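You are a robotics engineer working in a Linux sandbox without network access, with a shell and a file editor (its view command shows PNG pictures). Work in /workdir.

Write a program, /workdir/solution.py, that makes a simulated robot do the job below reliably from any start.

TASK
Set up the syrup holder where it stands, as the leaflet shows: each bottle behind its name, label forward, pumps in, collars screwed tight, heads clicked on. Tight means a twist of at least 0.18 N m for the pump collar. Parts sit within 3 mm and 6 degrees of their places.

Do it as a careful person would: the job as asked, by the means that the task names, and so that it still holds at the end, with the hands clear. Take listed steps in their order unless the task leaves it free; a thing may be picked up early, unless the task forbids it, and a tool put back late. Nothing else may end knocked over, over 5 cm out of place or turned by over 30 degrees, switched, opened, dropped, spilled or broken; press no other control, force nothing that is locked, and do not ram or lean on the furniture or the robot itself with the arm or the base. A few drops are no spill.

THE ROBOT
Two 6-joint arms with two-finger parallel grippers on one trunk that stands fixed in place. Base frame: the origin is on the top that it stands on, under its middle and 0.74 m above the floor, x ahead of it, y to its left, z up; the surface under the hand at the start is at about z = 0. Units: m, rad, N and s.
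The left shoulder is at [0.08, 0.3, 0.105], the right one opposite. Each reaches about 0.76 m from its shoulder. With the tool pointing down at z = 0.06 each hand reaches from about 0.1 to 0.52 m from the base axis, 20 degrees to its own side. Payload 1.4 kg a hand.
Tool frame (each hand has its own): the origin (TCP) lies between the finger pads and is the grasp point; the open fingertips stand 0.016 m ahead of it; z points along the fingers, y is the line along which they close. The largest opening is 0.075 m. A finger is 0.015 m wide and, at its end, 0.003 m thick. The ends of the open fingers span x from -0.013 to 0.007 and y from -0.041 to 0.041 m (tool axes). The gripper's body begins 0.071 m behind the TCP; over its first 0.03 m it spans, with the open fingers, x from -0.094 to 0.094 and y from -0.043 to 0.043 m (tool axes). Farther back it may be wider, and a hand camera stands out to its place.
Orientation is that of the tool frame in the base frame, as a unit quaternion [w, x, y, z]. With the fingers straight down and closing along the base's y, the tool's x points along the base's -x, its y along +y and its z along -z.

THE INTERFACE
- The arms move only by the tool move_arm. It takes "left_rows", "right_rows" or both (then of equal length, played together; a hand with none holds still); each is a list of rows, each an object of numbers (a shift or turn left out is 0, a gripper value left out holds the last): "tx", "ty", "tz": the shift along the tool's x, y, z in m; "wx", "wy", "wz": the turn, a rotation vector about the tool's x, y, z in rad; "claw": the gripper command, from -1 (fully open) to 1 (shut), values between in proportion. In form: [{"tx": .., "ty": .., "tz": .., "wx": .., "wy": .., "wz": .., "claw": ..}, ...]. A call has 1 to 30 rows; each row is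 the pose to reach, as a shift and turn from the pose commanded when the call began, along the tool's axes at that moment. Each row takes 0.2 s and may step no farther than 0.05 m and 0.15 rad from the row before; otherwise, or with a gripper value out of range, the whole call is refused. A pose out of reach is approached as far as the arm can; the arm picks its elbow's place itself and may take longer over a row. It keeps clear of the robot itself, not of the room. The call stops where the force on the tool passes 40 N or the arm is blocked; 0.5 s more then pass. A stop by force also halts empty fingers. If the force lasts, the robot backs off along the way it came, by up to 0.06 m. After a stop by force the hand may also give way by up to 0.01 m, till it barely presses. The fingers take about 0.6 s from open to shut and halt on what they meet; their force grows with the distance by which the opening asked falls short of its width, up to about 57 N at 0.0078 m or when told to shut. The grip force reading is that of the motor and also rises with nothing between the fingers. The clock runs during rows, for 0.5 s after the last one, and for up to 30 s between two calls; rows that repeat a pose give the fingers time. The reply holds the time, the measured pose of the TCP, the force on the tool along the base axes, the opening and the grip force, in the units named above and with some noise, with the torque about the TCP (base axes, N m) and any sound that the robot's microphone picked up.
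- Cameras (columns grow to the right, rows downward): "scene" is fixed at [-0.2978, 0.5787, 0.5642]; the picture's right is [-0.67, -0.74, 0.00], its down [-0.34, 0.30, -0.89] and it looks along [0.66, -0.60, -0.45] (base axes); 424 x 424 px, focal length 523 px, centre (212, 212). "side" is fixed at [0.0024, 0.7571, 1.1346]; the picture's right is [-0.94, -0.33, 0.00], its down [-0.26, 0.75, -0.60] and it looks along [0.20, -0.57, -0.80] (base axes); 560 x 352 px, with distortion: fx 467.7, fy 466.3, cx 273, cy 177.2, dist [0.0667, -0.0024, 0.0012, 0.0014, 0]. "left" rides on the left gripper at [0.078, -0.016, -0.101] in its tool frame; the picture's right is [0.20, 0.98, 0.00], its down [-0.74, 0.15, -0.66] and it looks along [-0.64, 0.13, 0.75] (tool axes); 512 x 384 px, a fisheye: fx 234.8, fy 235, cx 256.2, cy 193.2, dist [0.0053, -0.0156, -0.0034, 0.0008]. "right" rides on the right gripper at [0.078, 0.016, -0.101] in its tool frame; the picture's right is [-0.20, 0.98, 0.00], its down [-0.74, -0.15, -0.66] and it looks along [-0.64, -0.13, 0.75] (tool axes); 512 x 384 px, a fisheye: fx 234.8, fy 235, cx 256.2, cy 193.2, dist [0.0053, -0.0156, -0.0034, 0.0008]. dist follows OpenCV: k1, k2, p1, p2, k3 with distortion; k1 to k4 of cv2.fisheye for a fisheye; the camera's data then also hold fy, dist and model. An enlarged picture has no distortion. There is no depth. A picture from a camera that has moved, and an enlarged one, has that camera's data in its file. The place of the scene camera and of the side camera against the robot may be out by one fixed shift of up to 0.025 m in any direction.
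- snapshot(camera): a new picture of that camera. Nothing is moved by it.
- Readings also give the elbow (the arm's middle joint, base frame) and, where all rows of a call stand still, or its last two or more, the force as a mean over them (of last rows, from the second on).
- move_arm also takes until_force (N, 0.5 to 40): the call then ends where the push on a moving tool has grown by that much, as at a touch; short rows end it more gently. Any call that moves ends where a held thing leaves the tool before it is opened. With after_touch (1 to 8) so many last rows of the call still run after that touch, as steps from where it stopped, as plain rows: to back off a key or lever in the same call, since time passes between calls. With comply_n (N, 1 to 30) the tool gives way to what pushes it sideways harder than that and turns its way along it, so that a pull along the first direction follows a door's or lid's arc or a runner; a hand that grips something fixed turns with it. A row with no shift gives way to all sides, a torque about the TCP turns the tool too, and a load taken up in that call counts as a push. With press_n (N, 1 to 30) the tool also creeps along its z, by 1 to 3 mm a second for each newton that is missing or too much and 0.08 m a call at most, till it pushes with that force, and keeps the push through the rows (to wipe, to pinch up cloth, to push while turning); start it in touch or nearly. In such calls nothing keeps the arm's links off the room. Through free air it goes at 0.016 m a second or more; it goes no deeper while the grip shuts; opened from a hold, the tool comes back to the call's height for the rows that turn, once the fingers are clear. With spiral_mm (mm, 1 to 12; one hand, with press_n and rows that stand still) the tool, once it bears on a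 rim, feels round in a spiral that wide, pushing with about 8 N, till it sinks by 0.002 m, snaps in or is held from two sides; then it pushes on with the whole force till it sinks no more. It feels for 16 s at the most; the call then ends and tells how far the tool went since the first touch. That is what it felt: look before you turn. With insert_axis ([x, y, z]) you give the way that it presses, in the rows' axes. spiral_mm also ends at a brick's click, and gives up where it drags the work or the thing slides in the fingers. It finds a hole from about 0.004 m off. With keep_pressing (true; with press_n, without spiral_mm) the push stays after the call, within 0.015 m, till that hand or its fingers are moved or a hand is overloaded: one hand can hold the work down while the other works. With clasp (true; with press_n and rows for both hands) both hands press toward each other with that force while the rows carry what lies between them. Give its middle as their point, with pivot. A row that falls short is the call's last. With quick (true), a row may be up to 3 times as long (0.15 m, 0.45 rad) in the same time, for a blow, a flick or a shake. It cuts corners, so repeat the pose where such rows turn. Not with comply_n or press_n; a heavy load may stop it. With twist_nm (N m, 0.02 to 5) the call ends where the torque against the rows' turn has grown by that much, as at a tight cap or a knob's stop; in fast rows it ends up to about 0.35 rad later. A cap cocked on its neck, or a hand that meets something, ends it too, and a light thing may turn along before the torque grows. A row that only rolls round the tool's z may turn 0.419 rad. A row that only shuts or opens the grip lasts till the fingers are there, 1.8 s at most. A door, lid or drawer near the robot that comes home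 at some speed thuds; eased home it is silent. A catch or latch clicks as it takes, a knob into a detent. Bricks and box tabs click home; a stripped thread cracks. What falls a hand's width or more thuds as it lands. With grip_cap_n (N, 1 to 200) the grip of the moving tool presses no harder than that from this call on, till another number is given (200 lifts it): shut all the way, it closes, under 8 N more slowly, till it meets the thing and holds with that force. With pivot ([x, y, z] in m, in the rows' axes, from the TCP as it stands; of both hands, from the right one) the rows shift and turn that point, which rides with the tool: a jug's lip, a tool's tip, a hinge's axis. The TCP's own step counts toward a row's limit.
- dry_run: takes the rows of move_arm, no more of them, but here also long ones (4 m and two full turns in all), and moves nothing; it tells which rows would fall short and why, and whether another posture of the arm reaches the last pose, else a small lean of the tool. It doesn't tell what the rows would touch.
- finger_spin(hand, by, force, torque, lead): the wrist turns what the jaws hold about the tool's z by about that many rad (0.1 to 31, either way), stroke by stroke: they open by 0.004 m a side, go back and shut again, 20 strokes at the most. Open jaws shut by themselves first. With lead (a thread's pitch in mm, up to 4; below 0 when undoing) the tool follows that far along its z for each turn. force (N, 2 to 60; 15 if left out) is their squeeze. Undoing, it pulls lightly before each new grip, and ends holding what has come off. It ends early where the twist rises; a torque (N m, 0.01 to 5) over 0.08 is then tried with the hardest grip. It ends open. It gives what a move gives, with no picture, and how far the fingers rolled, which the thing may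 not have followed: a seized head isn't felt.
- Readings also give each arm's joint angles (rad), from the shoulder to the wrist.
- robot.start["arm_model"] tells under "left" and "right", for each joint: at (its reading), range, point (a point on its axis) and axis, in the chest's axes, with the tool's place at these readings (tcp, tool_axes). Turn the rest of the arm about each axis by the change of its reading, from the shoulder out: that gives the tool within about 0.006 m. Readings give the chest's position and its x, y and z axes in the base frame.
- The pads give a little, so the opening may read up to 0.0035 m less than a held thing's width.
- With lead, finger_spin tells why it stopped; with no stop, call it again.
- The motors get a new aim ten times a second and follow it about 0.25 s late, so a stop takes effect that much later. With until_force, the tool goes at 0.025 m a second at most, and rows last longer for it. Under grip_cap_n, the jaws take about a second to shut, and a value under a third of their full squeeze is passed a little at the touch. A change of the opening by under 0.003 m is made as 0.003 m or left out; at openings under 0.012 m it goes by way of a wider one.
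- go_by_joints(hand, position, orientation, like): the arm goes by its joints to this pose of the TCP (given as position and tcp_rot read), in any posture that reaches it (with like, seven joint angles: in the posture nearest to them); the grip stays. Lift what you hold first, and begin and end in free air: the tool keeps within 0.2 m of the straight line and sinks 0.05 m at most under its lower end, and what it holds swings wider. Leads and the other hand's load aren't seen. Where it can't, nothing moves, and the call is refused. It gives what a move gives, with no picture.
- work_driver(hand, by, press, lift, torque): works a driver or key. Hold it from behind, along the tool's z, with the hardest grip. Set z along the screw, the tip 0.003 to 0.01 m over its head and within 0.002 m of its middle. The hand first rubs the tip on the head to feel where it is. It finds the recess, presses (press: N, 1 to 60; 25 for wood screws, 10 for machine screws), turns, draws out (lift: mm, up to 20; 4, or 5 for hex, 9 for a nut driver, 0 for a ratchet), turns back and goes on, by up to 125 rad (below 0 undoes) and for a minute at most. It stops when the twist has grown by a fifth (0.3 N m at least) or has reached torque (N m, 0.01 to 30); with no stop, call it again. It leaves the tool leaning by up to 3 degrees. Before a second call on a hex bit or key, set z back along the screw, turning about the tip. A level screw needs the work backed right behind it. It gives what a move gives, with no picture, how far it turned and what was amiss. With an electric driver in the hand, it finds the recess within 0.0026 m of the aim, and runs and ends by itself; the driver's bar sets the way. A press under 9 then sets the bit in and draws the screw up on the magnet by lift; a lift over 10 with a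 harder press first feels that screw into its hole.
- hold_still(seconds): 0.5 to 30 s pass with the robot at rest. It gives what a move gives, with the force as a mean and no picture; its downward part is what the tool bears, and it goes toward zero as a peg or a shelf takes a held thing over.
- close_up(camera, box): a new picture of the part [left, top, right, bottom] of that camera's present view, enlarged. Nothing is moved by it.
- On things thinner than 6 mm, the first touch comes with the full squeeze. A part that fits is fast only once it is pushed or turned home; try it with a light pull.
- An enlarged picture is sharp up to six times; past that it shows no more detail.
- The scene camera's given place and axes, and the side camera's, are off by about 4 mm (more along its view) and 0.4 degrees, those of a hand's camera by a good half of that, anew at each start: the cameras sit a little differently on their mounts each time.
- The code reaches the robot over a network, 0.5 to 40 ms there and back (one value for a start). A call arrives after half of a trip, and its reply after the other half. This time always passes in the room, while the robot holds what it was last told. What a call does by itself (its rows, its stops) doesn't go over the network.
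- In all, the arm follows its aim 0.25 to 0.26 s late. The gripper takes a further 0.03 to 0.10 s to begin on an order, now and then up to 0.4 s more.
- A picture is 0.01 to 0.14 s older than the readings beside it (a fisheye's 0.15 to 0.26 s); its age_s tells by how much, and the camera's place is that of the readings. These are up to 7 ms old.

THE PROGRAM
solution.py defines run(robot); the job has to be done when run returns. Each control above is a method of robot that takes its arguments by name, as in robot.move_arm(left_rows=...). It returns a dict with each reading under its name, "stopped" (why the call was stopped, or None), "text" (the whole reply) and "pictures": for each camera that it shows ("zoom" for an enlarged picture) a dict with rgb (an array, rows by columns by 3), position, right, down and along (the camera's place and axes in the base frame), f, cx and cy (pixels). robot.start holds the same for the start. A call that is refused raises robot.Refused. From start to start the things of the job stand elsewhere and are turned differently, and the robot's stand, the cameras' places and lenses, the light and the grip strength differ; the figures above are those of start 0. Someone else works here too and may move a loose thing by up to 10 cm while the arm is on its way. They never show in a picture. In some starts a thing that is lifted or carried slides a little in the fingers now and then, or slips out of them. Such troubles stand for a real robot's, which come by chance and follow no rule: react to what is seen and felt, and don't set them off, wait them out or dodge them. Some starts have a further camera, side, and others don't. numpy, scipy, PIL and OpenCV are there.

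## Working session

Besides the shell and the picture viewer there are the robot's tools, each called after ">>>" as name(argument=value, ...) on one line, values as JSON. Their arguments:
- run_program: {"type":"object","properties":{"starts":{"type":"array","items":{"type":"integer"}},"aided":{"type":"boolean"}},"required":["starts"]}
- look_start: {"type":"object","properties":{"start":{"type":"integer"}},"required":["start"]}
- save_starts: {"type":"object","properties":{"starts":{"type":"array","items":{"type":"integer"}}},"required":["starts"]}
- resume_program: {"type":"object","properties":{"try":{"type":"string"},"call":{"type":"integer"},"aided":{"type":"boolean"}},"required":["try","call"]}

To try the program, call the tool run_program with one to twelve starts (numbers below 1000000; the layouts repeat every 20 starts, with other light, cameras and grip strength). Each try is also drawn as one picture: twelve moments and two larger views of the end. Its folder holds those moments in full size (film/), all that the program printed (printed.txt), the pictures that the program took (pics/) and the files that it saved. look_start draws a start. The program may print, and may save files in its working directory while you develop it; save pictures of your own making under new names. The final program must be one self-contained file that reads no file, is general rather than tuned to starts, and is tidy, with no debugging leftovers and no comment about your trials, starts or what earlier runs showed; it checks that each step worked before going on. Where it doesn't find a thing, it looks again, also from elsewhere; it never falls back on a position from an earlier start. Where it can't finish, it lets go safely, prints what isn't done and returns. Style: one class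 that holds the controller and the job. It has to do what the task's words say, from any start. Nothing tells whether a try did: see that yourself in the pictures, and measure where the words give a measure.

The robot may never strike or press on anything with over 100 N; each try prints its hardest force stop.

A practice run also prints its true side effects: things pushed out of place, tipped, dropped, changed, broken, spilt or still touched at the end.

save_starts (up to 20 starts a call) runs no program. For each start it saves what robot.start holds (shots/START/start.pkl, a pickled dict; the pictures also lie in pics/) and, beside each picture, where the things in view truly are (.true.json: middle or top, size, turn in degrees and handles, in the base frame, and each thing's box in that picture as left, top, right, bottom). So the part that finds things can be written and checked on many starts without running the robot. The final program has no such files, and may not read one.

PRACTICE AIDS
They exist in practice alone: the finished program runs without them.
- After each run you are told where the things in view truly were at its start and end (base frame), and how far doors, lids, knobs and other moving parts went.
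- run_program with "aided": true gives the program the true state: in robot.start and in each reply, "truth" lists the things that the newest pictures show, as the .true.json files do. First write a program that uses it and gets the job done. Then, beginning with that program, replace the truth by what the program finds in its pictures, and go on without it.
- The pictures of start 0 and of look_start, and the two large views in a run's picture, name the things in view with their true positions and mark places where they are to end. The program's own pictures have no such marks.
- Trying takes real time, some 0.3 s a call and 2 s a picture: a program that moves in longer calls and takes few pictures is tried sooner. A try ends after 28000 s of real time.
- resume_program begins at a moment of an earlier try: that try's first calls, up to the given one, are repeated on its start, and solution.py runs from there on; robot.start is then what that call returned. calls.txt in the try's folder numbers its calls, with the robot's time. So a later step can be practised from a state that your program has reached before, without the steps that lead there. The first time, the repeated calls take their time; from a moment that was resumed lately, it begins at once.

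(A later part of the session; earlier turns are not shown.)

```bash
cd /workdir; sed -n 800,1180p dev/syrup.py
```

```text
            if not thing.lost:
                self.observe(self.holder, inverse(pose) @ self.holder.world, (2 * MM, 2 * MM, 0.7 * DEG))
            for part in self.things:
                if part.kind == "rack" or part.parent is self.rack:
                    part.lost = thing.lost
        else:
            self.attach(thing, self.board, inverse(self.board.world) @ pose, (0, 0, 0.2, 0.1, 0.1, 0))
            self.unsettle(thing)

    def lose(self, thing):
        """Gives up what was known of where a thing is."""
        if thing is self.holder:
            self.loosen(thing, (40, 40, 0, 0, 0, 8))
        elif thing is self.board:
            self.loosen(thing, (40, 40, 0, 0, 0, 8))
            for part in self.things:
                if part.parent is thing and part.kind != "rack":
                    self.lose(part)
                part.lost |= part is thing or self.rack in self.lineage(part)
        else:
            self.attach(thing, self.board, inverse(self.board.world) @ thing.world, (0,) * 6)
            thing.lost = True
            if thing.kind == "bottle":
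                thing.shape, thing.faces = BOTTLE, np.zeros(4)

    # ------------------------------------------------------------ planning

    def obstacles(self, *but):
        return [thing for thing in self.things if not thing.lost and thing not in but
                and (thing.kind == "room" or self.standing(thing))]

    def cloud(self, arm, poses, width, load=None):
        """Points on the hand, the forearm and a load (shape and pose in the tool), for each tool pose."""
        parts = [(part.shape, part.pose) for part in arm.parts[:3]] + ([load] if load else [])
        parts += [(form, frame(side * width / 2 * Y)) for side, form in FINGERS.items()]
        hand = np.vstack([carried(pose, form.skin) for form, pose in parts])
        return np.hstack([carried(poses, hand), carried(chain(arm.foot, joints_for(arm.foot, poses))[:, 2], FOREARM)])

    def load(self, arm):
        return arm.held and (arm.held.shape, arm.held.pose)

    def room_for(self, arm, poses, width, load=None, but=()):
        """How near the arm comes to anything that stands on the table, at each pose."""
        points, eyes = self.cloud(arm, poses, width, load), carried(poses, arm.camera.pose[None, :3, 3])
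        return np.min([gaps(points, self.obstacles(*but)), points[..., 2].min(1),
                       gaps(eyes, [Record(shape=SHOULDERS, world=np.eye(4))])], axis=0)

    def apart(self, arm, poses, width, load=None, others=()):
        """How near the arm comes at each pose to the other arm, as it stands or at one of the other poses."""
        other = self.arms[OTHER[arm.hand]]
        points = self.cloud(other, np.array([other.world, *others]), other.width, self.load(other))
        tree = cKDTree(points[:, ::4].reshape(-1, 3))
        return tree.query(self.cloud(arm, poses, width, load)[:, ::3], distance_upper_bound=0.1)[0].min(1)

    def reaches(self, arm, poses):
        return slack(self.readings_for(arm, poses))

    def route(self, arm, goal, width):
        """Poses to a goal that keep clear of everything, or None. A held thing stays upright."""
        ends, load = np.array([arm.world, goal]), self.load(arm)

        def room(poses):
            return np.minimum(self.room_for(arm, poses, width, load), self.apart(arm, poses, width, load) - 0.04)

        def yaws(poses):
            turn = poses @ inverse(goal)
            return about(Z, np.arctan2(turn[:, 1, 0] - turn[:, 0, 1], turn[:, 0, 0] + turn[:, 1, 1]))

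        def through(stops, counts):
            leans = rotvec(inverse(yaws(stops)) @ stops @ inverse(goal))
            joints, leans, places = (np.vstack([*map(np.linspace, values, values[1:], counts)])
                                     for values in (joints_for(arm.foot, stops), leans, stops[:, :3, 3]))
            path = chain(arm.foot, joints)[:, -1]
            if load:
                path = yaws(path) @ frame(turn=leans) @ goal
                path[:, :3, 3] = places
            return path

        def margin(path, least):
            """The room that a path keeps; close to its ends it only has to gain on the room there."""
            travel = np.linalg.norm(between(ends[:, None], path) * (1, 1, 1, 0.1, 0.1, 0.1), axis=-1)
            enough, kept = (end_room[:, None] - 2 * MM + 0.15 * travel).min(0), 0.05
            for k in range(min(4, len(path))):
                if kept > least:
                    found = room(path[k::4])
                    kept = found[found < enough[k::4]].min(initial=kept)
            return kept

        direct, end_room, best = through(ends, [11]), room(ends), Record(margin=-1, stops=[], path=None)
        for attempt in range(400):
            picks = np.sort(np.clip(self.random.integers(-3, 14, attempt % 2 + 1), 0, 10))
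            picks = ([], [0, 10], [0], [10])[attempt] if attempt < 4 else picks
            stops, wander = raised(direct[picks], 0.015 if load else 0.05), float(attempt > 3)
            if attempt > 3 and self.random.random() < 0.5:
                stops[:, 2, 3] = np.maximum(stops[:, 2, 3], self.random.uniform(0.14, 0.26))
            if not load and attempt % 4 > 1:
                stops = stops @ about(Y, -0.3 - wander * self.random.uniform(-0.2, 0.3))
            if attempt > 20 and attempt % 5 > 2 and best.margin > -0.01 and len(best.stops):
                stops, wander = best.stops, 0.3
            wander *= self.random.random()
            stops = nudged(stops, wander * self.random.standard_normal((len(stops), 6)) * (0.07, 0.07, 0.03, 0, 0, 0.5))
            if slack(joints_for(arm.foot, stops)).min(initial=1) < 0.1:
                continue
            corners = np.array([arm.world, *stops, goal])
            swings = abs(np.diff(joints_for(arm.foot, corners), axis=0)).max(1)
            path = through(corners, np.int32(swings / 0.04 + 3))[1:]
            if self.reaches(arm, path).min() > min(0.045, self.reaches(arm, ends).min() - 0.01):
                found = Record(margin=margin(path, best.margin), stops=stops, path=path)
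                best = found if found.margin > best.margin else best
            if best.margin > max(0.02 - 0.07 * MM * attempt, 6 * MM):
                return best.path
        return None

    def grasps(self, thing, roll=0.0):
        """The tool's poses in a thing's frame, by azimuth and tilt."""
        grip = GRIPS[thing.kind]
        return leaning(grip.height * Z, AZIMUTHS[:, None], grip.tilts * DEG, roll) @ inverse(PINCH)

    def opening(self, thing):
        return 2 * GRIPS[thing.kind].radius + 16 * MM

    def merits(self, arm, thing, pose, roughly=False, roll=0.0):
        """How well each grasp can take a thing from this pose or leave it there; below zero it cannot."""
        tools = pose @ self.grasps(thing, roll)
        lifted = raised(tools, GRIPS[thing.kind].lift)
        stages = np.array([tools, backed(tools, STANDOFF / 2), backed(tools, STANDOFF), lifted])
        merit = np.minimum(self.reaches(arm, stages).min(0) - 0.07, 0.25) * 4
        if thing.kind == "head":
            merit[abs(np.sin(AZIMUTHS)) > 0.55] = -1
        for stage in [] if roughly else stages:
            room = self.room_for(arm, stage[merit > 0], self.opening(thing), but=(thing, self.board))
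            merit[merit > 0] = np.minimum(merit[merit > 0], (room - 2 * MM) / (8 * MM))
        handy = 0.02 * np.cos(AZIMUTHS[:, None] + rotvec(pose)[2] + SIDE[arm.hand] * 0.7) - 0.02
        return merit * (1 - 0.0006 * (GRIPS[thing.kind].tilts - GRIPS[thing.kind].tilt) ** 2) + handy

    def holds(self, arm, thing):
        """The merits and poses of the grasps that take a thing up. In a corner, a light thing is taken askew."""
        rolls = (0.0,) if thing.kind in ("bottle", "pump") else (0.0, -15 * DEG, 15 * DEG)
        merits = np.array([self.merits(arm, thing, thing.world, roll=roll) * (0.2 if roll else 1) for roll in rolls])
        grasps = np.array([self.grasps(thing, roll) for roll in rolls])
        return merits.max(0), np.choose(merits.argmax(0)[..., None, None], grasps)

    def plans(self, thing, goal):
        """Ways to bring a thing to a goal in one grasp, the best first."""
        plans = []
        for arm in self.arms.values():
            (here, grasps), there = self.holds(arm, thing), self.merits(arm, thing, goal)
            stretch = sum(np.linalg.norm((pose - arm.foot)[:2, 3]) for pose in (thing.world, goal))
            for index in zip(*np.nonzero(here > 0)):
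                turn = 0 if GRIPS[thing.kind].turn else np.argmax(there[:, index[1]]) - index[0]
                pair = here[index], there[index[0] + turn, index[1]]
                if min(pair) > 0:
                    merit = min(pair) * (1 + 0.1 * max(pair)) * (1 - 0.2 * self.troubles * self.random.random())
                    plans.append(Record(merit=merit - stretch, arm=arm, thing=thing, grasp=grasps[index],
                                        goal=goal @ about(Z, turn * AZIMUTHS[1])))
        return sorted(plans, key=lambda plan: -plan.merit)

    def stopover(self, thing, goal):
        """A free place on the board where a thing can be set down, turned so that it can go on to its goal."""
        level = frame(turn=rotvec(inverse(self.board.world) @ goal) * Z)
        spots = [thing.pose[:3, 3] * (1, 1, 0), *grid(np.arange(-0.11, 0.12, 0.022), np.arange(-0.19, 0.2, 0.027))]
        poses = (self.board.world @ frame(spots) @ level)[:, None] @ about(Z, AZIMUTHS)
        room = gaps(carried(poses.reshape(-1, 4, 4), thing.shape.skin[::5]), self.obstacles(thing, self.board))
        room = room.reshape(poses.shape[:2])
        ends = list(zip(*[(self.holds(arm, thing)[0], self.merits(arm, thing, goal)) for arm in self.arms.values()]))
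        apart = abs((np.arange(36)[:, None] - np.arange(36) + 18) % 36 - 18)

        def worth(k, roughly):
            middle = np.array([self.merits(arm, thing, poses[k, 0], roughly) for arm in self.arms.values()])
            first, second = ([np.minimum(end, np.roll(middle, -turn, 1)).max() for turn in range(36)] for end in ends)
            onward = (np.array(second) * (np.array(second) > 0) - (np.array(second) <= 0) * 9 - 0.3 * apart).max(1)
            value = np.minimum(np.minimum(first, onward), (room[k] - 8 * MM) / (15 * MM)) - 0.01 * apart[0]
            value -= 0.5 * np.linalg.norm(poses[k, 0, :3, 3] - thing.world[:3, 3])
            return np.where((np.array(first) > 0) & (room[k] > 10 * MM), value, -99)

        free = sorted(np.nonzero(room.max(1) > 10 * MM)[0], key=lambda k: -worth(k, True).max())[:8]
        values = np.array([worth(k, False) for k in free])
        return [poses[free[k], values[k].argmax()] for k in np.argsort(-values.max(1)) if values[k].max() > -99]

    def screened(self, arm, poses, spot, busy):
        """At which poses the hand's own fingers, the other hand or some thing hide a spot from the hand's camera."""
        other = self.arms[OTHER[arm.hand]]
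        screens = [(thing.shape, thing.world) for thing in self.obstacles(self.board)
                   if thing.kind in (*GRIPS, "holder") and gaps(spot[None, None], [thing])[0] > 0.025]
        screens += [(part.shape, busy @ part.pose) for part in other.parts]
        screens += [(form, poses @ frame(side * WIDEST / 2 * Y)) for side, form in FINGERS.items()]
        eyes = (poses @ arm.camera.pose)[:, :3, 3]
        lines, hidden = np.stack([spot + 0.03 * unit(eyes - spot), eyes], 1), np.zeros(len(poses), bool)
        for form, pose in screens:
            starts, ends = np.swapaxes(carried(inverse(pose), lines), 0, 1)
            for part in form.solids:
                hidden |= pierces(part, starts, ends, np.full(len(poses), 9 * MM))
        return hidden

    def watch(self, arm, spots, busy):
        """Takes the idle hand to where it sees some spots past its fingertips, clear of the other hand's poses."""
        x, y, z, azimuth, tilt = self.random.uniform((0.12, 0, 0.17, -2, 0.3), (0.46, 0.45, 0.28, 0.3, 1), (5000, 5)).T
        poses = np.array([arm.world, *leaning(np.c_[x, SIDE[arm.hand] * y, z], SIDE[arm.hand] * azimuth, tilt)])
        eyes, ahead = np.swapaxes(carried(poses, np.array([arm.camera.pose[:3, 3], 0.05 * Z])), 0, 1)
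        lines, other_eye = spots[0] - eyes, (busy[-1] @ self.arms[OTHER[arm.hand]].camera.pose)[:3, 3]
        cost = (np.linalg.norm(lines, axis=1) + 0.15 * (unit(lines) @ unit(spots[0] - other_eye)) ** 2
                + 0.2 * np.linalg.norm(unit(lines) - unit(ahead - eyes), axis=1) ** 2)
        cost[0] -= 0.04
        usable = self.reaches(arm, poses) > 0.08
        poses, cost = poses[usable], cost[usable]
        cost += sum(0.15 * self.screened(arm, poses, spot, busy[-1]) for spot in spots)
        distance = 0.068 + 0.01 * self.troubles
        for few in np.array_split(poses[np.argsort(cost)], 70):
            few = few[self.apart(arm, few, WIDEST, others=busy) > distance]
            for pose in few[self.room_for(arm, few, WIDEST) > 0.025] if len(few) else []:
                if np.array_equal(pose, arm.world) and arm.width > WIDEST - 5 * MM:
                    return
                path = self.route(arm, pose, WIDEST)
                if path is not None:
                    if self.travel(arm, path, WIDEST):
                        return
                    distance += 0.01
                    break
        raise RuntimeError(f"there is no room for the {arm.hand} hand to stand by")

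    # ------------------------------------------------------------ moving

    def readings_for(self, arm, poses, play=None):
        """The joint angles to be read when the tool truly is at these poses."""
        at_foot, at_tool, rest = arm.error[24:].reshape(3, 6)
        joints = joints_for(nudged(arm.foot, at_foot), nudged(poses, -rest) @ inverse(frame(at_tool[:3], at_tool[3:])))
        read = joints
        for _ in range(2):
            terms = self.joint_terms(arm, read, arm.play if play is None else play)
            read = joints - (terms * arm.error[:24].reshape(4, 6)).sum(-2)
        return read

    def move(self, arm, poses, claw=None, speed=0.15, **options):
        """Takes the tool through the poses in straight stretches, starting and ending gently."""
        poses = np.array([arm.world, *poses])
        steps = between(poses[:-1], poses[1:])
        lengths = np.maximum(np.linalg.norm(steps[:, :3], axis=1) / (0.2 * speed),
                             np.linalg.norm(steps[:, 3:], axis=1) / min(0.12, speed)) + 1e-6
        marks = np.r_[0, np.cumsum(lengths)]
        count = int(np.ceil(marks[-1])) + (marks[-1] > 0.3)
        progress = np.cumsum(np.minimum(1, np.minimum(np.arange(count) + 1, count - np.arange(count)) / 2))
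        progress *= marks[-1] / progress[-1]
        stretch = np.clip(np.searchsorted(marks, progress) - 1, 0, len(steps) - 1)
        path = nudged(poses[stretch], steps[stretch] * ((progress - marks[stretch]) / lengths[stretch])[:, None])
        plays = [arm.play]
        for change in np.diff([arm.joints, *self.readings_for(arm, path)], axis=0):
            plays.append(np.clip(plays[-1] + change / (0.3 * DEG), -1, 1))
        plays = np.array(plays)
        joints = self.readings_for(arm, path, plays[1:]) + JOINT_LAG * (plays[1:] - plays[0])
        if slack(joints).min() < -0.06:
            raise RuntimeError(f"the {arm.hand} hand cannot reach so far")
        arm.play, arm.aim = plays[-1], arm.joints
        return self.send(arm, joints, claw, **options)

    def send(self, arm, joints, claw=None, **options):
        """Plays rows that lead through these joint angles; tells whether they ran to their end."""
        origin, *aims = chain(arm.foot, np.vstack([arm.aim, joints, joints[-1]]))[:, -1]
        arm.aim = joints[-1]
        for first in range(0, len(aims), 30):
            local = inverse(origin) @ aims[first:first + 30]
            rows = [dict(zip(("tx", "ty", "tz", "wx", "wy", "wz"), map(float, row)), **self.claw(claw))
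                    for row in np.hstack([local[:, :3, 3], rotvec(local)])]
            self.note(self.robot.move_arm(**{arm.hand + "_rows": rows}, **options))
            if self.reply["stopped"]:
                arm.aim = arm.joints
                return False
            origin = origin @ local[-1]
        return True

    def press(self, arm, force):
        """Pushes straight down with this force: each soft joint is aimed as far on as it gives way."""
        heights = (chain(arm.foot, arm.joints + 1e-4 * np.eye(7, 6))[:, -1] @ PINCH)[:, 2, 3]
        levers = (heights[6] - heights[:6]) / 1e-4
        self.send(arm, np.linspace(arm.aim, arm.joints + force * levers / JOINT_STIFFNESS, 9)[1:])

    def claw(self, width):
        return {} if width is None else {"claw": float(np.clip(1 - 2 * width / WIDEST, -1, 1))}

    def travel(self, arm, poses, claw=None):
        """A move that is to meet nothing; tells whether the robot let the hand get to its end."""
        if not self.move(arm, poses, claw):
            raise RuntimeError(f"the {arm.hand} hand was stopped: {self.reply['stopped']}")
        return np.linalg.norm((arm.world - poses[-1])[:3, 3]) < 0.02

    def back_off(self, arm):
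        """Takes the open fingers away from a thing: back along them or, where that is out of reach, more upward."""
        poses = frame(STANDOFF * unit(np.outer((0, 0.5, 2, 20), Z) - arm.world[:3, 2])) @ arm.world
        reach = np.minimum(self.reaches(arm, poses), 0.01)
        if reach.max() > -0.05:
            self.move(arm, [poses[np.argmax(reach)]], speed=0.06)

    def withdraw(self, arm):
        """Gets a hand free by the straight way: upward with a held thing, else back from what it is round."""
        poses = raised(arm.world, np.arange(16) * 0.01) if arm.held else backed(arm.world, np.arange(6) * 0.01)
        poses = poses[:np.argmin([True, *(self.reaches(arm, poses[1:]) > 0), False])]
        free = np.argmax(np.minimum(self.room_for(arm, poses, arm.width, self.load(arm)), 12 * MM))
        if free:
            self.move(arm, [poses[free]], speed=0.06)

    def go(self, arm, goal, claw=None):
        """Goes to a pose by a free way; the other hand makes way where it is needed."""
        other, width = self.arms[OTHER[arm.hand]], claw or arm.width
        if self.room_for(arm, arm.world[None], arm.width, self.load(arm))[0] < 3 * MM:
            self.withdraw(arm)
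        crowded = self.apart(arm, goal[None], width, self.load(arm))[0] < 0.058
        path = None if crowded else self.route(arm, goal, width)
        if path is None:
            self.watch(other, [goal[:3, 3]], nudged(arm.world, np.outer((0.3, 0.6, 1), between(arm.world, goal))))
            path = self.route(arm, goal, width)
        if path is None or not self.travel(arm, path, claw):
            raise RuntimeError(f"the {arm.hand} hand found no free way")

    def grip(self, arm, width, **options):
        """Opens or shuts the fingers where they are."""
        self.note(self.robot.move_arm(**{arm.hand + "_rows": [self.claw(width)] * 4}, **options))

    def middle(self, thing, pose=None):
        skin = thing.shape.skin
        return carried(thing.world if pose is None else pose, (skin.min(0) + skin.max(0))[None] / 2)[0]

    def inspect(self, arm, thing):
        """Looks at a thing closely; tells whether it is where it is thought to be."""
        self.look(arm, self.middle(thing), 0.55 * np.ptp(thing.shape.skin, axis=0).max() + 0.02)
        return thing.seen > 12 and thing.match > 0.4

    def approach(self, arm, thing, grasp, back, tolerance):
        """Brings the open fingers toward a thing, looking and correcting until they are lined up."""
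        for tries in range(7):
            self.move(arm, [backed(frame(thing.world[:3, 3]) @ grasp, back)], speed=0.05)
            if not self.inspect(arm, thing):
                raise RuntimeError(f"the {thing.name} is not where it was")
            off = between(arm.world, backed(frame(thing.world[:3, 3]) @ grasp, back))
            if np.linalg.norm(off * (1, 1, 0.6, 0.03, 0.03, 0.03)) < tolerance * (1 + 0.15 * tries):
                return
        raise RuntimeError(f"the fingers do not get round the {thing.name}")

    def take(self, plan):
        """Shuts the fingers on a thing, with the other hand watching where it is to go."""
        arm, thing, grip = plan.arm, plan.thing, GRIPS[plan.thing.kind]
        grasp = inverse(frame(thing.world[:3, 3])) @ thing.world @ plan.grasp
        ends = np.array([thing.world, plan.goal]) @ plan.grasp
        self.go(arm, backed(ends[0], STANDOFF), self.opening(thing))
        spots = plan.goal[:3, 3] - 8 * MM * Z, *self.middle(thing, plan.goal) + np.outer((0.5, 1.1), grip.lift * Z)
        self.watch(self.arms[OTHER[arm.hand]], spots, [*raised(ends, grip.lift), *ends])
        self.look(arm)
        if thing.parent is self.board:
            self.loosen(thing, (1, 1, 0, 0, 0, grip.turn / 4))
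        if not self.inspect(arm, thing) or self.disturbed and not self.troubles:
            raise RuntimeError("something has been moved")
        self.approach(arm, thing, grasp, 15 * MM, 4 * MM)
        self.approach(arm, thing, grasp, 0, 2 * MM)
        self.grip(arm, 0)
        if not self.gripping(arm, thing):
            raise RuntimeError(f"the fingers missed the {thing.name}")
        arm.held, arm.shelf = thing, Record(parent=thing.parent, pose=thing.pose)
        self.hold(arm, thing, (1, 0.3, 1, 1.5, 1.5, 1.5))

    def gripping(self, arm, thing):
        return abs(arm.width - 2 * GRIPS[thing.kind].radius + 1.5 * MM) < 4 * MM

    def pick(self, plan):
        arm, grip = plan.arm, GRIPS[plan.thing.kind]
        self.take(plan)
        arm.load = grip.mass
        self.move(arm, [raised(arm.world, grip.lift + 0.01 * grip.mass)], speed=0.06)
        self.check_hold(arm)

    def check_hold(self, arm):
        """Sees how the held thing sits in the fingers now."""
        thing = arm.held
        self.loosen(thing, (0.7, 0.2, 0.7, 0.5, 2, 0.5))
        if arm.width < EMPTY:
            raise RuntimeError(f"the {thing.name} slipped out")
        if not self.inspect(arm, thing) and thing.seen > 12:
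            self.hold(arm, thing, (5, 0.5, 5, 4, 15, 4))
            if not self.inspect(arm, thing):
                raise RuntimeError(f"the {thing.name} sits askew in the fingers")

    def holding_at(self, arm, pose):
        """The tool's pose that has the held thing at this pose."""
        return pose @ inverse(arm.held.pose)
```

```bash
cd /workdir; sed -n 1180,1520p dev/syrup.py
```

```text
        return pose @ inverse(arm.held.pose)

    def sight(self, arm, goal, lead=0.0):
        """How far the point of the held thing's axis that leads is from its goal, as both cameras see it."""
        thing = arm.held
        if arm.width < EMPTY:
            raise RuntimeError(f"the {thing.name} slipped out")
        self.loosen(thing, (0.2, 0.1, 0.2, 0.1, 0.4, 0.2))
        for eye in (arm, self.arms[OTHER[arm.hand]]):
            self.look(eye, self.middle(thing), 0.5 * np.ptp(thing.shape.skin, axis=0).max() + 0.03)
        return carried(inverse(goal()) @ thing.world, lead * Z[None])[0] - lead * Z

    def lower(self, arm, goal, height, lead, tolerance):
        """Brings the held thing to a height over its goal and lines it up; tells whether that worked."""
        for tries in range(7):
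            self.move(arm, [self.holding_at(arm, raised(goal(), height))], speed=0.04)
            off = self.sight(arm, goal, lead)
            if off[2] > height + 9 * MM:
                self.press(arm, 0)
                return False
            if np.hypot(*off[:2]) < tolerance * (1 + 0.15 * tries):
                return True
        return False

    def bring(self, arm, goal, stages):
        """Carries the held thing over its goal and lets it down by stages; tells whether it got to the last."""
        self.go(arm, self.holding_at(arm, raised(goal(), GRIPS[arm.held.kind].lift)))
        for eye in self.arms.values():
            self.look(eye)
        self.check_hold(arm)
        return all(self.lower(arm, goal, *stage) for stage in MM * np.array(stages))

    def spiral(self, arm, goal, radii, depth, speed):
        """Leads the held thing three times round its goal, aimed this much below it."""
        ring = about(Z, np.linspace(0, 6 * np.pi, len(radii)))[:, :3, 0] * radii[:, None]
        self.move(arm, self.holding_at(arm, goal() @ frame(ring - depth * Z)), speed=speed)

    def deliver(self, arm, goal, stages=None):
        """Lets the held thing down until it rests at its goal, wriggling it in if it catches."""
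        thing, depth = arm.held, 2 * MM + 0.008 * arm.load
        for _ in range(3):
            if self.bring(arm, goal, stages or GRIPS[thing.kind].stages):
                for radii in (np.zeros(1), 2.5 * MM * np.sin(np.linspace(0, np.pi, 28))):
                    self.spiral(arm, goal, radii, depth, 0.01 if radii.any() else 0.03)
                    if self.sight(arm, goal)[2] < 4 * MM:
                        return
                    self.press(arm, 0)
        raise RuntimeError(f"the {thing.name} does not go into its place")

    def release(self, arm, parent, pose):
        """Lets go of the held thing, which is at this pose in a parent's frame, and backs off."""
        thing = arm.held
        self.grip(arm, self.opening(thing))
        arm.held, arm.load = None, 0.0
        self.attach(thing, parent, pose, GRIPS[thing.kind].play)
        self.back_off(arm)
        return thing

    def confirm(self, arm, thing):
        """Checks that a thing sits where it was put; if not, it counts as loose."""
        if not any(self.inspect(eye, thing) for eye in (arm, self.arms[OTHER[arm.hand]])):
            self.attach(thing, self.board, inverse(self.board.world) @ thing.world, (4, 4, 5, 6, 6, 0))
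            if not self.inspect(arm, thing):
                self.lose(thing)
            raise RuntimeError(f"the {thing.name} does not sit where it was put")

    def set_down(self, arm):
        """Leaves the held thing where it came from, or at the stop on its way."""
        shelf = arm.shelf
        self.deliver(arm, lambda: shelf.parent.world @ shelf.pose, None if arm.held.kind == "pump" else [(12, 0, 5)])
        off = between(shelf.pose, inverse(shelf.parent.world) @ arm.held.world) * (1, 1, 0, 0, 0, 1)
        self.confirm(arm, self.release(arm, shelf.parent, nudged(shelf.pose, off * (shelf.parent is self.board))))

    # ------------------------------------------------------------ the job

    def near(self, arm, viewpoint):
        """A free pose near a viewpoint; after a trouble, a somewhat different one each time."""
        strays = self.random.uniform((-0.04, -0.02, 0, -15, -4), (0.03, 0.08, 0.05, 15, 8), (40, 5))
        x, y, z, azimuth, tilt = (viewpoint + strays * np.linspace(0.5 * (self.troubles > 0), 1, 40)[:, None]).T
        poses = leaning(np.c_[x, SIDE[arm.hand] * y, z], SIDE[arm.hand] * azimuth * DEG, tilt * DEG)
        room = np.minimum(self.room_for(arm, poses, WIDEST), 0.025)
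        return poses[np.argmax(room - (self.reaches(arm, poses) < 0.07))]

    def rise(self):
        """Lifts both hands out from between whatever stands near them."""
        for arm in self.arms.values():
            x, y, _ = arm.world[:3, 3]
            self.move(arm, [leaning((x - 0.005, y, 0.155), 0, 8 * DEG), leaning((x - 0.03, y, 0.2), 0, 22 * DEG),
                            self.near(arm, VIEWPOINTS[0])])

    def tour(self):
        """Looks over the table from several places, and gives up what does not show there; returns the views."""
        views, matches = [], []
        loose = [thing for thing in self.things if self.board in (thing, thing.parent) and thing.kind != "rack"]
        for arm in self.arms.values():
            for number in (0, 1, 2, 0) if self.board.lost else (1, 2, 0):
                self.go(arm, self.near(arm, VIEWPOINTS[number]), WIDEST)
                views.append(self.look(arm))
                matches.append([thing.match if thing.seen > 12 else -1 for thing in loose])
                bottles = [self.middle(bottle) for bottle in self.bottles if not bottle.lost]
                for spot in (self.holder.world[:3, 3], np.mean(bottles, 0)) if bottles else ():
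                    self.look(arm, spot, 0.13)
        for thing, match in zip(loose, np.max(matches, axis=0)):
            if 0 <= match < 0.45:
                self.lose(thing)
        return [view for view in views if view.good]

    def survey(self):
        """Finds what is lost, the board first, and goes round again until all has been seen in its place."""
        for _ in range(5):
            views = self.tour()
            if not views:
                for arm in self.arms.values():
                    self.cov[arm.at, arm.at] += np.diag(ARM_DOUBT ** 2) / 4
                self.lose(self.board)
                raise RuntimeError("the holder is not to be seen")
            lost = [thing for thing in (*self.collars, *self.bottles, *self.heads) if thing.lost]
            lost = [self.board] if self.board.lost else lost
            for thing in lost:
                self.find(thing, views)
            if all(thing.lost for thing in lost) and self.doubt(self.holder) < 2.5 * MM:
                break
        self.disturbed = False

    def fetch(self, things, seat):
        """Picks up the handiest of these things for a seat, first setting it down turned as often as needed.

        Returns the arm, and the seat turned to suit the grasp.
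        """
        for _ in range(7):
            self.face_labels()
            loose = [thing for thing in things if thing.parent in (self.board, self.rack) and not thing.lost]
            direct = [plan for thing in loose if thing.shape is not BOTTLE for plan in self.plans(thing, seat())]
            if direct:
                plan = max(direct, key=lambda plan: plan.merit)
                spin = inverse(seat()) @ plan.goal
                self.pick(plan)
                return plan.arm, lambda: seat() @ spin
            plan = next((plan for thing in loose if thing.kind != "pump" for stop in self.stopover(thing, seat())
                         for plan in self.plans(thing, stop)), None)
            if plan is None:
                break
            self.pick(plan)
            plan.arm.shelf = Record(parent=self.board, pose=inverse(self.board.world) @ plan.goal)
            self.set_down(plan.arm)
        raise RuntimeError(f"no {things[0].name} can be taken to its place")

    def put(self, things, parent, pose):
        """Puts one of these things at a pose in a parent's frame, and returns it."""
        arm, seat = self.fetch(things, lambda: parent.world @ pose)
        self.deliver(arm, seat)
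        thing = self.release(arm, parent, pose)
        self.confirm(arm, thing)
        return thing

    def put_bottle(self, place):
        self.put([place.bottle], self.holder, frame((0, place.y, POCKET_FLOOR)))

    def put_pump(self, place):
        place.pump = self.put(self.pumps, place.bottle, frame(BOTTLE_TOP * Z))

    def put_collar(self, place):
        self.unsettle(place.pump)
        place.collar = self.put(self.collars, place.bottle, frame((COLLAR_SEAT + THREAD_LENGTH) * Z))

    def sweep(self, collar):
        """The arm and the tool poses, relative to a collar's foot, of the best stroke for screwing it on."""
        strokes, azimuths = [], np.arange(180, -181, -10) * DEG
        for arm, tilt in itertools.product(self.arms.values(), (12, 16, 20, 26)):
            grasps = leaning(10.5 * MM * Z, azimuths, tilt * DEG) @ inverse(PINCH)
            tools = frame(collar.world[:3, 3]) @ grasps
            room = self.room_for(arm, tools, COLLAR_OPENING, but=(collar, collar.parent))
            free = (self.reaches(arm, tools) > 0.15) & (room > 6 * MM)
            for first in np.nonzero(free & (self.reaches(arm, backed(tools, STANDOFF)) > 0.05))[0]:
                count = np.argmin([*free[first:first + 14], False])
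                worth = count - tilt / 8 + 2 * self.reaches(arm, tools[first:first + count]).min()
                worth *= 1 - 0.15 * self.troubles * self.random.random()
                strokes.append(Record(worth=worth, arm=arm, grasps=grasps[first:first + count]))
        if not strokes:
            raise RuntimeError("no hand can turn the collar")
        return max(strokes, key=lambda stroke: stroke.worth)

    def screw(self, arm, collar, angle, sink, speed):
        """Turns the gripped collar clockwise and follows it down; tells whether the twist stayed low."""
        centre, shares = frame(collar.world[:3, 3]), np.linspace(0, 1, int(angle / 0.17) + 2)[1:]
        poses = raised(centre @ about(Z, -angle * shares) @ inverse(centre) @ arm.world, -sink * np.sqrt(shares))
        return angle < 5 * DEG or self.move(arm, poses, speed=speed, twist_nm=TIGHT)

    def stroke(self, arm, place, angle):
        """Grips a collar, turns it and lets go; returns how far it went, and whether it twice stood the twist."""
        collar = place.collar
        self.grip(arm, 0)
        if not self.gripping(arm, collar):
            raise RuntimeError("the fingers missed the collar")
        start, quick = arm.world, np.clip(THREAD_TURN - 30 * DEG - place.turned, 0, angle)
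        easy = self.screw(arm, collar, quick, 4 * MM, 0.12) and self.screw(arm, collar, angle - quick, 1 * MM, 0.04)
        firm = not (easy or self.screw(arm, collar, 10 * DEG, 0, 0.03))
        turned = -rotvec(arm.world @ inverse(start))[2]
        place.turned += turned
        self.grip(arm, COLLAR_OPENING)
        height = COLLAR_SEAT + THREAD_LENGTH * max(0, 1 - place.turned / THREAD_TURN)
        self.attach(collar, place.bottle, frame(height * Z), GRIPS["collar"].play)
        self.unsettle(place.bottle)
        return turned, firm

    def tighten(self, place):
        collar = place.collar
        sweep = self.sweep(collar)
        arm, grasps = sweep.arm, sweep.grasps
        self.go(arm, backed(frame(collar.world[:3, 3]) @ grasps[0], STANDOFF), COLLAR_OPENING)
        self.watch(self.arms[OTHER[arm.hand]], [collar.world[:3, 3]], frame(collar.world[:3, 3]) @ grasps[::-3])
        self.inspect(arm, collar)
        self.approach(arm, collar, grasps[0], 15 * MM, 4 * MM)
        for _ in range(4 + 90 // len(grasps)):
            self.approach(arm, collar, grasps[0], 0, 2.5 * MM)
            turned, firm = self.stroke(arm, place, (len(grasps) - 1) * 10 * DEG)
            self.move(arm, frame(collar.world[:3, 3]) @ grasps[:max(1, round(turned / (10 * DEG)))][::-1])
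            down = self.inspect(arm, collar) and collar.pose[2, 3] < COLLAR_SEAT + 3 * MM
            if firm and down and place.turned > 0.85 * THREAD_TURN:
                return self.withdraw(arm)
        raise RuntimeError(f"the collar of the {place.bottle.name} does not come tight")

    def stem(self, place):
        """Where a head meets the top of a pump's stem, with its spout forward."""
        turn = rotvec(self.holder.world) + rotvec(place.bottle.pose) / 2
        return frame(carried(place.pump.world, STEM_TOP * Z[None])[0], turn * Z)

    def click(self, arm, place, seat):
        """Feels for the stem with the held head and pushes it home; tells whether it clicked."""
        self.spiral(arm, seat, np.linspace(0, 1.6 * MM, 28), 4 * MM, 0.004)
        for force in (6, 19, 25, 31):
            self.press(arm, force)
            heard = "snap" in self.reply["text"]
            self.loosen(place.bottle, (0.2, 0.2, 0, 0.6, 0.6, 0))
            depth = -self.sight(arm, seat)[2]
            home = heard or depth > HEAD_DEPTH - 1.5 * MM
            if home or depth < 1.6 * MM:
                break
        self.press(arm, 0)
        return home

    def put_head(self, place):
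        arm, seat = self.fetch(self.heads, lambda: self.stem(place))
        stages = GRIPS["head"].stages
        for tries in range(9):
            for thing in (place.bottle, place.pump, place.collar):
                self.unsettle(thing)
            ready = self.lower(arm, seat, *MM * np.array(stages[0])) if tries % 3 else self.bring(arm, seat, stages)
            if ready and self.click(arm, place, seat):
                turn = rotvec(inverse(place.pump.world) @ arm.held.world) * Z
                place.head = self.release(arm, place.pump, frame((STEM_TOP - HEAD_DEPTH) * Z, turn))
                self.unsettle(place.bottle)
                self.inspect(arm, place.head)
                return
        raise RuntimeError(f"the head does not click onto the pump of the {place.bottle.name}")

    def free_hands(self):
        """Gets both hands out of where they are, and sets down what they hold."""
        for arm in self.arms.values():
            if arm.held and arm.width < EMPTY:
                thing, arm.held, arm.load = arm.held, None, 0.0
                self.lose(thing)
            if not arm.held and arm.width > EMPTY and self.reply[arm.hand + "_grip_force"] > 10:
                self.grip(arm, arm.width + 14 * MM)
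            self.withdraw(arm)
        for arm in self.arms.values():
            if arm.held:
                self.set_down(arm)

    def attempt(self, step, *places):
        """Tries a step a few times, after a trouble with free hands and a new look round; tells whether it worked."""
        for _ in range(4):
            try:
                if self.troubles or self.disturbed:
                    self.free_hands()
                    self.survey()
                step(*places)
                self.troubles = 0
                return True
            except (RuntimeError, ValueError, self.robot.Refused) as trouble:
                print(f"Trouble: {trouble}.")
                self.troubles = min(self.troubles + 1, 3)
        return False

    def begin(self):
        """Finds everything, and which bottle belongs behind which name."""
        if not self.troubles:
            self.rise()
            self.survey()
        if not self.names.any() or self.troubles < 3 and any(thing.lost for thing in self.things):
            raise RuntimeError("not everything has been found")
        order = max(itertools.permutations(range(3)), key=lambda order: self.names[range(3), order].sum())
        for place, number in zip(self.places, order):
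            place.bottle = self.bottles[number]

    def finish(self):
        """Looks at the parts once more, and takes both hands away."""
        for arm in self.arms.values():
            self.go(arm, self.near(arm, VIEWPOINTS[0]), WIDEST)
            self.look(arm)
        for place in self.places:
            for thing in (place.bottle, place.collar, place.head):
                if thing and all(not self.inspect(arm, thing) and thing.seen > 25 for arm in self.arms.values()):
                    print(f"Not confirmed by the last look: the {thing.kind} at the {place.bottle.name}'s place.")
        for arm in self.arms.values():
            self.go(arm, self.near(arm, REST))

    def let_go(self):
        """The last resort: lowers what is still held until it touches, and opens."""
        for arm in self.arms.values():
            if arm.held:
                self.move(arm, [raised(arm.world, -arm.held.world[2, 3])], speed=0.03, until_force=10)
                self.release(arm, self.board, inverse(self.board.world) @ arm.held.world)

    def work(self):
        """Does the steps in their order. A bottle at which one fails is left, and the others are finished."""
        steps = (self.put_bottle, self.put_pump, self.put_collar, self.tighten, self.put_head)
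        names = ("bottle behind its name", "pump in", "collar on", "collar tight", "head clicked on")
        if self.attempt(self.begin):
            for numbers, way in (((0,), -1), ((1,), 1), ((2, 3), -1), ((4,), 1)):
                for place, number in itertools.product(self.places[::way], numbers):
                    if place.done == number and self.attempt(steps[number], place):
                        place.done += 1
        for place, side in zip(self.places, ("left", "middle", "right")):
            if names[place.done:]:
                print(f"Not done at the holder's {side} place: {', '.join(names[place.done:])}.")
        if not self.attempt(self.finish):
            self.let_go()


def run(robot):
    SyrupStation(robot).work()
```

```bash
cd /workdir/dev; cat rig.py full.py mk.py t2.py tr.sh q11.py ed.py; ls ../runs | tail -30
```

```text
"""Dev harness: logs every call, keeps pictures for offline replay."""
import sys, pickle, time, copy, os, traceback
sys.path.insert(0,'/workdir/dev')
import numpy as np
np.set_printoptions(precision=4,suppress=True,linewidth=190)
import syrup
from syrup import *
class Tap:
    def __init__(s,robot):
        s._r=robot; s.start=robot.start; s.Refused=robot.Refused; s.log=[]; s.n=0; s.t0=time.time(); s.busy=0; s.truth=robot.start.get('truth')
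    def __getattr__(s,name):
        if name.startswith('_'): raise AttributeError(name)
        def call(**k):
            t=time.time(); r=getattr(s._r,name)(**k); s.n+=1; s.busy+=time.time()-t
            s.log.append((name,k,{a:({c:{x:y for x,y in p.items() if x!='rgb'} for c,p in b.items()} if a=='pictures' else b) for a,b in r.items()}))
            if 'truth' in r: s.truth=r['truth']
            extra=[l for l in r['text'].split('\n') if l.strip() and not l.startswith(('t:','left_','right_','chest','left joints','right joints','truth','taken','head pan')) and 'times; it' not in l and 'stops so far' not in l]
            if extra or r['stopped']: print('   !',s.n,name,r['stopped'],extra)
            return r
        return call
    def save(s):
        pickle.dump(({a:b for a,b in s.start.items()},s.log),open('log.pkl','wb')); print('calls',s.n,'real time %.0f, in calls %.0f'%(time.time()-s.t0,s.busy))
class Replay:
    class Refused(Exception): pass
    def __init__(s,run):
        import glob, cv2
        s.start,s.log=pickle.load(open(run+'/log.pkl','rb')); s.n=0; s.truth=s.start.get('truth')
        s.files=sorted((f for f in glob.glob(run+'/pics/*.png') if not os.path.basename(f).startswith('000')),key=lambda f:int(os.path.basename(f).split('_')[0]))
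        s.k=len(s.files)-sum(len(l[2]['pictures']) for l in s.log); s.files=s.files[s.k:]; s.k=0
    def __getattr__(s,name):
        if name.startswith('_'): raise AttributeError(name)
        def call(**k):
            nm,_,r=s.log[s.n]; s.n+=1
            assert nm==name,(s.n,nm,name)
            r=dict(r); r['pictures']={c:dict(p) for c,p in r['pictures'].items()}
            for p in r['pictures'].values():
                p['rgb']=cv2.imread(s.files[s.k])[:,:,::-1].copy(); s.k+=1
            if 'truth' in r: s.truth=r['truth']
            return r
        return call
def rgb(view,gain=1.3): return np.clip(255*((np.exp(view.image)-20).clip(0)/255*gain)**0.75,0,255).astype(np.uint8)
def shown(view,sc=1.5):
    im=cv2.resize(rgb(view),None,fx=sc,fy=sc,interpolation=cv2.INTER_CUBIC)
    for f,mm in getattr(view,'fits',[]):
        for u,m in zip(f,mm):
            cv2.circle(im,tuple(np.int32(((u+.5)*sc-.5)*8)),7,(0,255,0) if m else (255,0,0),-1,cv2.LINE_AA,3)
    return im
def tile(ims,cols,out='/workdir/pics/m.png'):
    h=max(i.shape[0] for i in ims);w=max(i.shape[1] for i in ims);rows=-(-len(ims)//cols)
    W=np.zeros((rows*h,cols*w,3),np.uint8)
    for i,im in enumerate(ims): W[i//cols*h:i//cols*h+im.shape[0],i%cols*w:i%cols*w+im.shape[1]]=im
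    cv2.imwrite(out,W[:,:,::-1])
def fmt(T): return '(%.1f %.1f %.1f | %.1f %.1f %.1f)'%(*T[:3,3]/MM,np.degrees(np.arcsin(T[0,2])),np.degrees(np.arcsin(T[1,2])),np.degrees(np.arctan2(T[1,0],T[0,0])))
def true_things(truth_list):
    out=[]
    for t in truth_list:
        n=t['name']
        if 'centre' not in t or 'yaw' not in t: continue
        c=np.array(t['centre']); yaw=(t['yaw']+90)*DEG
        if 'bottle' in n: out.append((n.split()[0],frame(c-.065*Z,yaw*Z)))
        elif 'collar' in n: out.append(('collar',frame(c-.009*Z)))
        elif 'pump head' in n: out.append(('head',frame(c-.011*Z,yaw*Z)@frame((.0155,0,0))))
        elif n=='syrup pump': out.append(('pump',frame(c+.04*Z)))
        elif 'holder' in n: out.append(('holder',frame(c-.017*Z,yaw*Z)))
        elif 'drying board' in n: out.append(('board',frame((c[0],c[1],.008),yaw*Z)))
    return out
def errors(s,truth,kinds=None):
    """estimate minus truth, relative to the holder"""
    T=true_things(truth); H=[p for n,p in T if n=='holder']
    if not H: return 'no holder in truth'
    out=[]
    for t in s.things:
        c=[p for n,p in T if n==t.name]
        if not c or t is s.holder or (kinds and t.kind not in kinds): continue
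        w=H[0]@inverse(s.holder.world)@t.world; p=min(c,key=lambda p:np.linalg.norm(p[:3,3]-w[:3,3])); d=between(p,w)
        out.append('%s%s(%.0f %.0f%s)'%(t.name[:3],'LOST' if t.lost else '',d[0]/MM,d[1]/MM,'' if t.kind in('collar','pump') else ' %.0f°'%(d[5]/DEG)))
    return ' '.join(out)
class Dev(SyrupStation):
    loud=False; keep=False; focus=()
    def move(s,arm,*a,**k):
        r=s.robot
        if isinstance(r,Replay):
            while True:
                kw=r.log[r.n][1]; rep=r.move_arm()
                if 'play' in kw: arm.play=kw['play']
                s.note(rep)
                if 'play' in kw: return not rep['stopped']
        w0=arm.world; ok=super().move(arm,*a,**k); r.log[-1][1]['play']=arm.play
        if s.loud:
            d=between(np.array(a[0][-1]),arm.world); m=between(w0,np.array(a[0][-1])); h=arm.hand
            print('  move',r.n,h[0],'by',(m[:3]/MM).round(1),'%.0f°'%(np.linalg.norm(m[3:])/DEG),'off',(d[:3]/MM).round(1),(d[3:]/DEG).round(1),'F',np.round(s.reply[h+'_contact_force']),'w %.1f'%(arm.width/MM))
        return ok
    def fit(s,view,*a,**k):
        view.found=None; g=super().fit(view,*a,**k)
        if view.found is not None: view.fits=getattr(view,'fits',[])+[(view.found.at,view.matched&g)]
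        return g
    def look(s,arm,target=None,radius=.06):
        t=time.time(); v=super().look(arm,target,radius)
        if s.loud: print('  look',s.robot.n,arm.hand[0],'W' if target is None else 'Z','ok' if v.good else 'BAD',' '.join('%s %d:%.2f'%(x.name[:3],x.seen,x.match) for x in s.things if x.seen>=15 and (x in s.focus or x.match<.45)),*['held'+fmt(a.held.world) for a in s.arms.values() if a.held])
        if s.keep:
            import cv2; cv2.imwrite('v%03d.jpg'%s.robot.n,shown(v,1.3)[:,:,::-1])
        return v
def picfile(run,n):
    """picture taken by call n (1-based) of a logged run"""
    r=Replay(run); return r.files[sum(len(l[2]['pictures']) for l in r.log[:n-1])]

def dump(s,name):
    d={k:v for k,v in vars(s).items() if k!='robot'}; d['base']=getattr(s,'base',42)+s.robot.n; pickle.dump(d,open(name,'wb')); print('dumped',name,'at call',d['base'])
def undump(robot,path,cls=None):
    s=(cls or Dev).__new__(cls or Dev); vars(s).update(pickle.load(open(path,'rb'))); s.robot=robot
    for t in s.things:
        t.shape={'bottle':LABELLED_BOTTLE if t.kind=='bottle' and len(t.shape.edges)>len(BOTTLE.edges) else BOTTLE,'pump':PUMP,'collar':COLLAR,'head':HEAD,'holder':HOLDER}.get(t.kind,t.shape)
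    return s
def tru(s,*names):
    return '; '.join('%s %s yaw %s tilt %s'%(t['name'][:12],t['centre'],t['yaw'],t['tilt']) for t in s.robot.truth if any(n in t['name'] for n in names))
from rig import *
import contextlib
def brief(truth): return '; '.join('%s %d %d %d y%d t%d'%(t['name'].replace('syrup ','').replace('pump ','').replace(' bottle','')[:4],*np.round(np.array(t['centre'])/MM),t['yaw'],t['tilt']) for t in truth or [] if 'tilt' in t and any(k in t['name'] for k in('bottle','pump','holder','board')))
class Full(Dev):
    loud=True; base=0; notes=()
    def attempt(s,step,*place):
        print('#### %s y=%d call %d t=%.0f'%(step.__name__,place[0].y/MM if place else 0,s.robot.n,s.reply['t']),flush=True)
        dump(s,'s%03d.pkl'%s.robot.n)
        out=super().attempt(step,*place)
        if s.robot.truth: print('  truth',brief(s.robot.truth)); print('  err',errors(s,s.robot.truth))
        if step.__name__=='tighten': print('  tight',out,round(place[0].turned/DEG),fmt(place[0].collar.pose))
        if not out: s.notes+=('GAVE UP %s'%step.__name__,)
        return out
    def free_hands(s):
        print('  RECOVER call',s.robot.n); dump(s,'r%03d.pkl'%s.robot.n)
        if s.robot.truth: print('  truth',brief(s.robot.truth))
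        if not s.troubles: s.notes+=('%d:disturbed'%s.robot.n,)
        super().free_hands()
    def look(s,*a,**k):
        d=s.disturbed; v=super().look(*a,**k)
        if s.disturbed and not d: print('  DISTURBED',s.robot.n)
        return v
    def take(s,plan):
        thing=plan.thing; s.focus=[thing]; t=plan.goal@plan.grasp; u=thing.world@plan.grasp
        print('  take',thing.name,fmt(thing.world),plan.arm.hand,*['%d/%d'%(np.degrees(np.arctan2(t[1,2],t[0,2])),round(np.degrees(np.arccos(-t[2,2])))) for t in (u,t)],'to',fmt(plan.goal))
        super().take(plan)
    def press(s,arm,force):
        super().press(arm,force); print('  press',s.robot.n,force,np.round(s.reply[arm.hand+'_contact_force']))
    def sight(s,*a,**k):
        o=super().sight(*a,**k); print('  off',(o/MM).round(1)); return o
    def screw(s,arm,collar,angle,*a):
        o=super().screw(arm,collar,angle,*a); print('  screw %d torque %.2f'%(angle/DEG,s.reply[arm.hand+'_torque'][2])); return o
def go(robot,prep=None):
    r=Tap(robot); verdict='end'; s=None
    def say(text):
        print(text); s.notes+=('%d:%s'%(r.n,text.replace('Trouble: ','')[:70]),)
        if text.startswith('Trouble'): traceback.print_exc(limit=-5,file=sys.stdout)
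    syrup.print=say
    with open('trace.txt','w') as f, contextlib.redirect_stdout(f):
        s=Full(r) if prep is None else prep(r)
        try: s.work()
        except Exception as x: traceback.print_exc(file=f); verdict='CRASH %r'%x
        dump(s,'end.pkl'); r.save()
    print(verdict,'calls',r.n,'min %.0f'%((time.time()-r.t0)/60),*s.notes[:12])
"""solution.py = syrup.py + tracing harness, in one file"""
import re,sys
src=open('/workdir/dev/syrup.py').read()
rig=open('/workdir/dev/rig.py').read().replace("sys.path.insert(0,'/workdir/dev')\n",'').replace('import syrup\nfrom syrup import *\n','')
rig=rig[:rig.index('class Replay')]+'class Replay: pass\n'+rig[rig.index('def rgb('):]
full=open('/workdir/dev/full.py').read().replace('from rig import *\n','').replace('syrup.print=say',"globals()['print']=say").replace("print(text); s.notes","builtins.print(text); s.notes")
full=full.replace("globals()['print']=say","HOOK.append(say)")
src=re.sub(r'\bprint\(','HOOK[0](',src)
extra=open(sys.argv[1]).read() if len(sys.argv)>1 else 'def run(robot): go(robot)\n'
open('/workdir/solution.py','w').write(src+'\nimport builtins\nHOOK=[]\n'+rig+full+extra)
class Inject(Full):
    """Pretends that a loose thing was moved: its estimate is put somewhere else."""
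    def fetch(s,things,seat):
        rng=s.__dict__.setdefault('dice',np.random.default_rng(int(abs(s.robot.start['left_position'][2]*1e4+s.robot.start['right_position'][0]*1e6))))
        when=s.__dict__.setdefault('when',int(rng.choice([0,1,2,6,7,9,10,-1,-1,-1,-1,-1,-1,-1,100])))
        s.count=getattr(s,'count',-1)+1
        if s.count==s.when or (s.when==100 and s.count==0):
            loose=[t for t in things if t.parent is s.board] if s.when<100 else [s.holder]
            t=loose[0]
            for k in range(2000):
                a,d=rng.uniform(0,6.3),rng.uniform(.03 if k<1000 else .01,.1)
                p=nudged(t.pose,(d*np.cos(a),d*np.sin(a),0,0,0,rng.uniform(-.3,.3)))
                pts=carried(p,t.shape.skin)
                if (abs(pts[:,:2])<(.143,.228)).all() and gaps(carried(s.board.world,pts)[None],s.obstacles(t,s.board))[0]>.012: 
                    t.pose=p; s.update(); s.notes+=('%d:INJECT %s %.0f'%(s.robot.n,t.name,d/MM),); print(s.notes[-1]); break
        return super().fetch(things,seat)
def run(robot): go(robot,Inject)
#!/bin/bash
# tr.sh run first last [width]: trace lines between two call numbers
awk -v a=$2 -v b=$3 '{ if ($1=="move"||$1=="look"||$1=="press"||$1=="!") n=$2; if (n>=a && n<=b && $1!="dumped" && $1!="File" && $1!="truth" && $1!="Traceback" && $0!~/^    /) print }' /workdir/runs/$1/trace.txt | sed 's/\. /.0 /g; s/  */ /g' | cut -c1-${4:-140}
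from rig import *
s=undump(Record(n=0),'/workdir/runs/029_start129/s479.pkl')
print('board',fmt(s.board.world),'holder',fmt(s.holder.world))
for t in s.collars+s.heads: print(t.name,fmt(t.world),t.parent.kind)
c=[c for c in s.collars if c.parent is s.board][0]
for arm in s.arms.values():
  for roll in (0,-15*DEG,15*DEG):
    tools=c.world@s.grasps(c,roll)
    stages=np.array([tools,backed(tools,STANDOFF/2),backed(tools,STANDOFF),raised(tools,GRIPS['collar'].lift)])
    R=s.reaches(arm,stages)
    for i,j in zip(*np.nonzero(R.min(0)>0.0)):
        P=stages[:,i,j]; pts=s.cloud(arm,P,s.opening(c))
        g={t.name+str(k):gaps(pts,[t]).min() for k,t in enumerate(s.obstacles(c,s.board))}
        w=sorted(g,key=g.get)[:2]
        if g[w[0]]>-8*MM: print(arm.hand,round(roll/DEG),'az',round(np.degrees(np.arctan2(P[0,1,2],P[0,0,2]))),'tilt',GRIPS['collar'].tilts[j],'reach',R[:,i,j].round(2),[(k,round(g[k]/MM)) for k in w],'z',round(pts[...,2].min()/MM))
class Ed:
    def __init__(s,f='/workdir/dev/syrup.py'): s.f=f; s.s=open(f).read()
    def rep(s,a,b,all=False):
        assert s.s.count(a)>=1,('missing',a)
        assert all or s.s.count(a)==1,('many',a)
        s.s=s.s.replace(a,b)
    def span(s,a,b,new):
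        i=s.s.index(a); j=s.s.index(b,i+1) if b else len(s.s); s.s=s.s[:i]+new+s.s[j:]
    def method(s,name,new):
        import re
        i=s.s.index('    def '+name+'('); m=re.compile(r'^(    def |    # ---|def )',re.M).search(s.s,i+5)
        j=m.start() if m else len(s.s); s.s=s.s[:i]+(new.strip('\n')+'\n\n' if new.strip() else '')+s.s[j:]
    def save(s): open(s.f,'w').write(s.s); compile(s.s,s.f,'exec')
029_start124
029_start125
029_start128
029_start129
029_start133
029_start134
029_start139
030_start143
030_start146
030_start147
030_start149
030_start150
030_start151
030_start152
030_start156
030_start157
030_start158
031_start143
032_start143
032_start149
032_start160
032_start161
032_start162
032_start164
032_start165
032_start168
032_start173
032_start174
032_start175
032_start179
```

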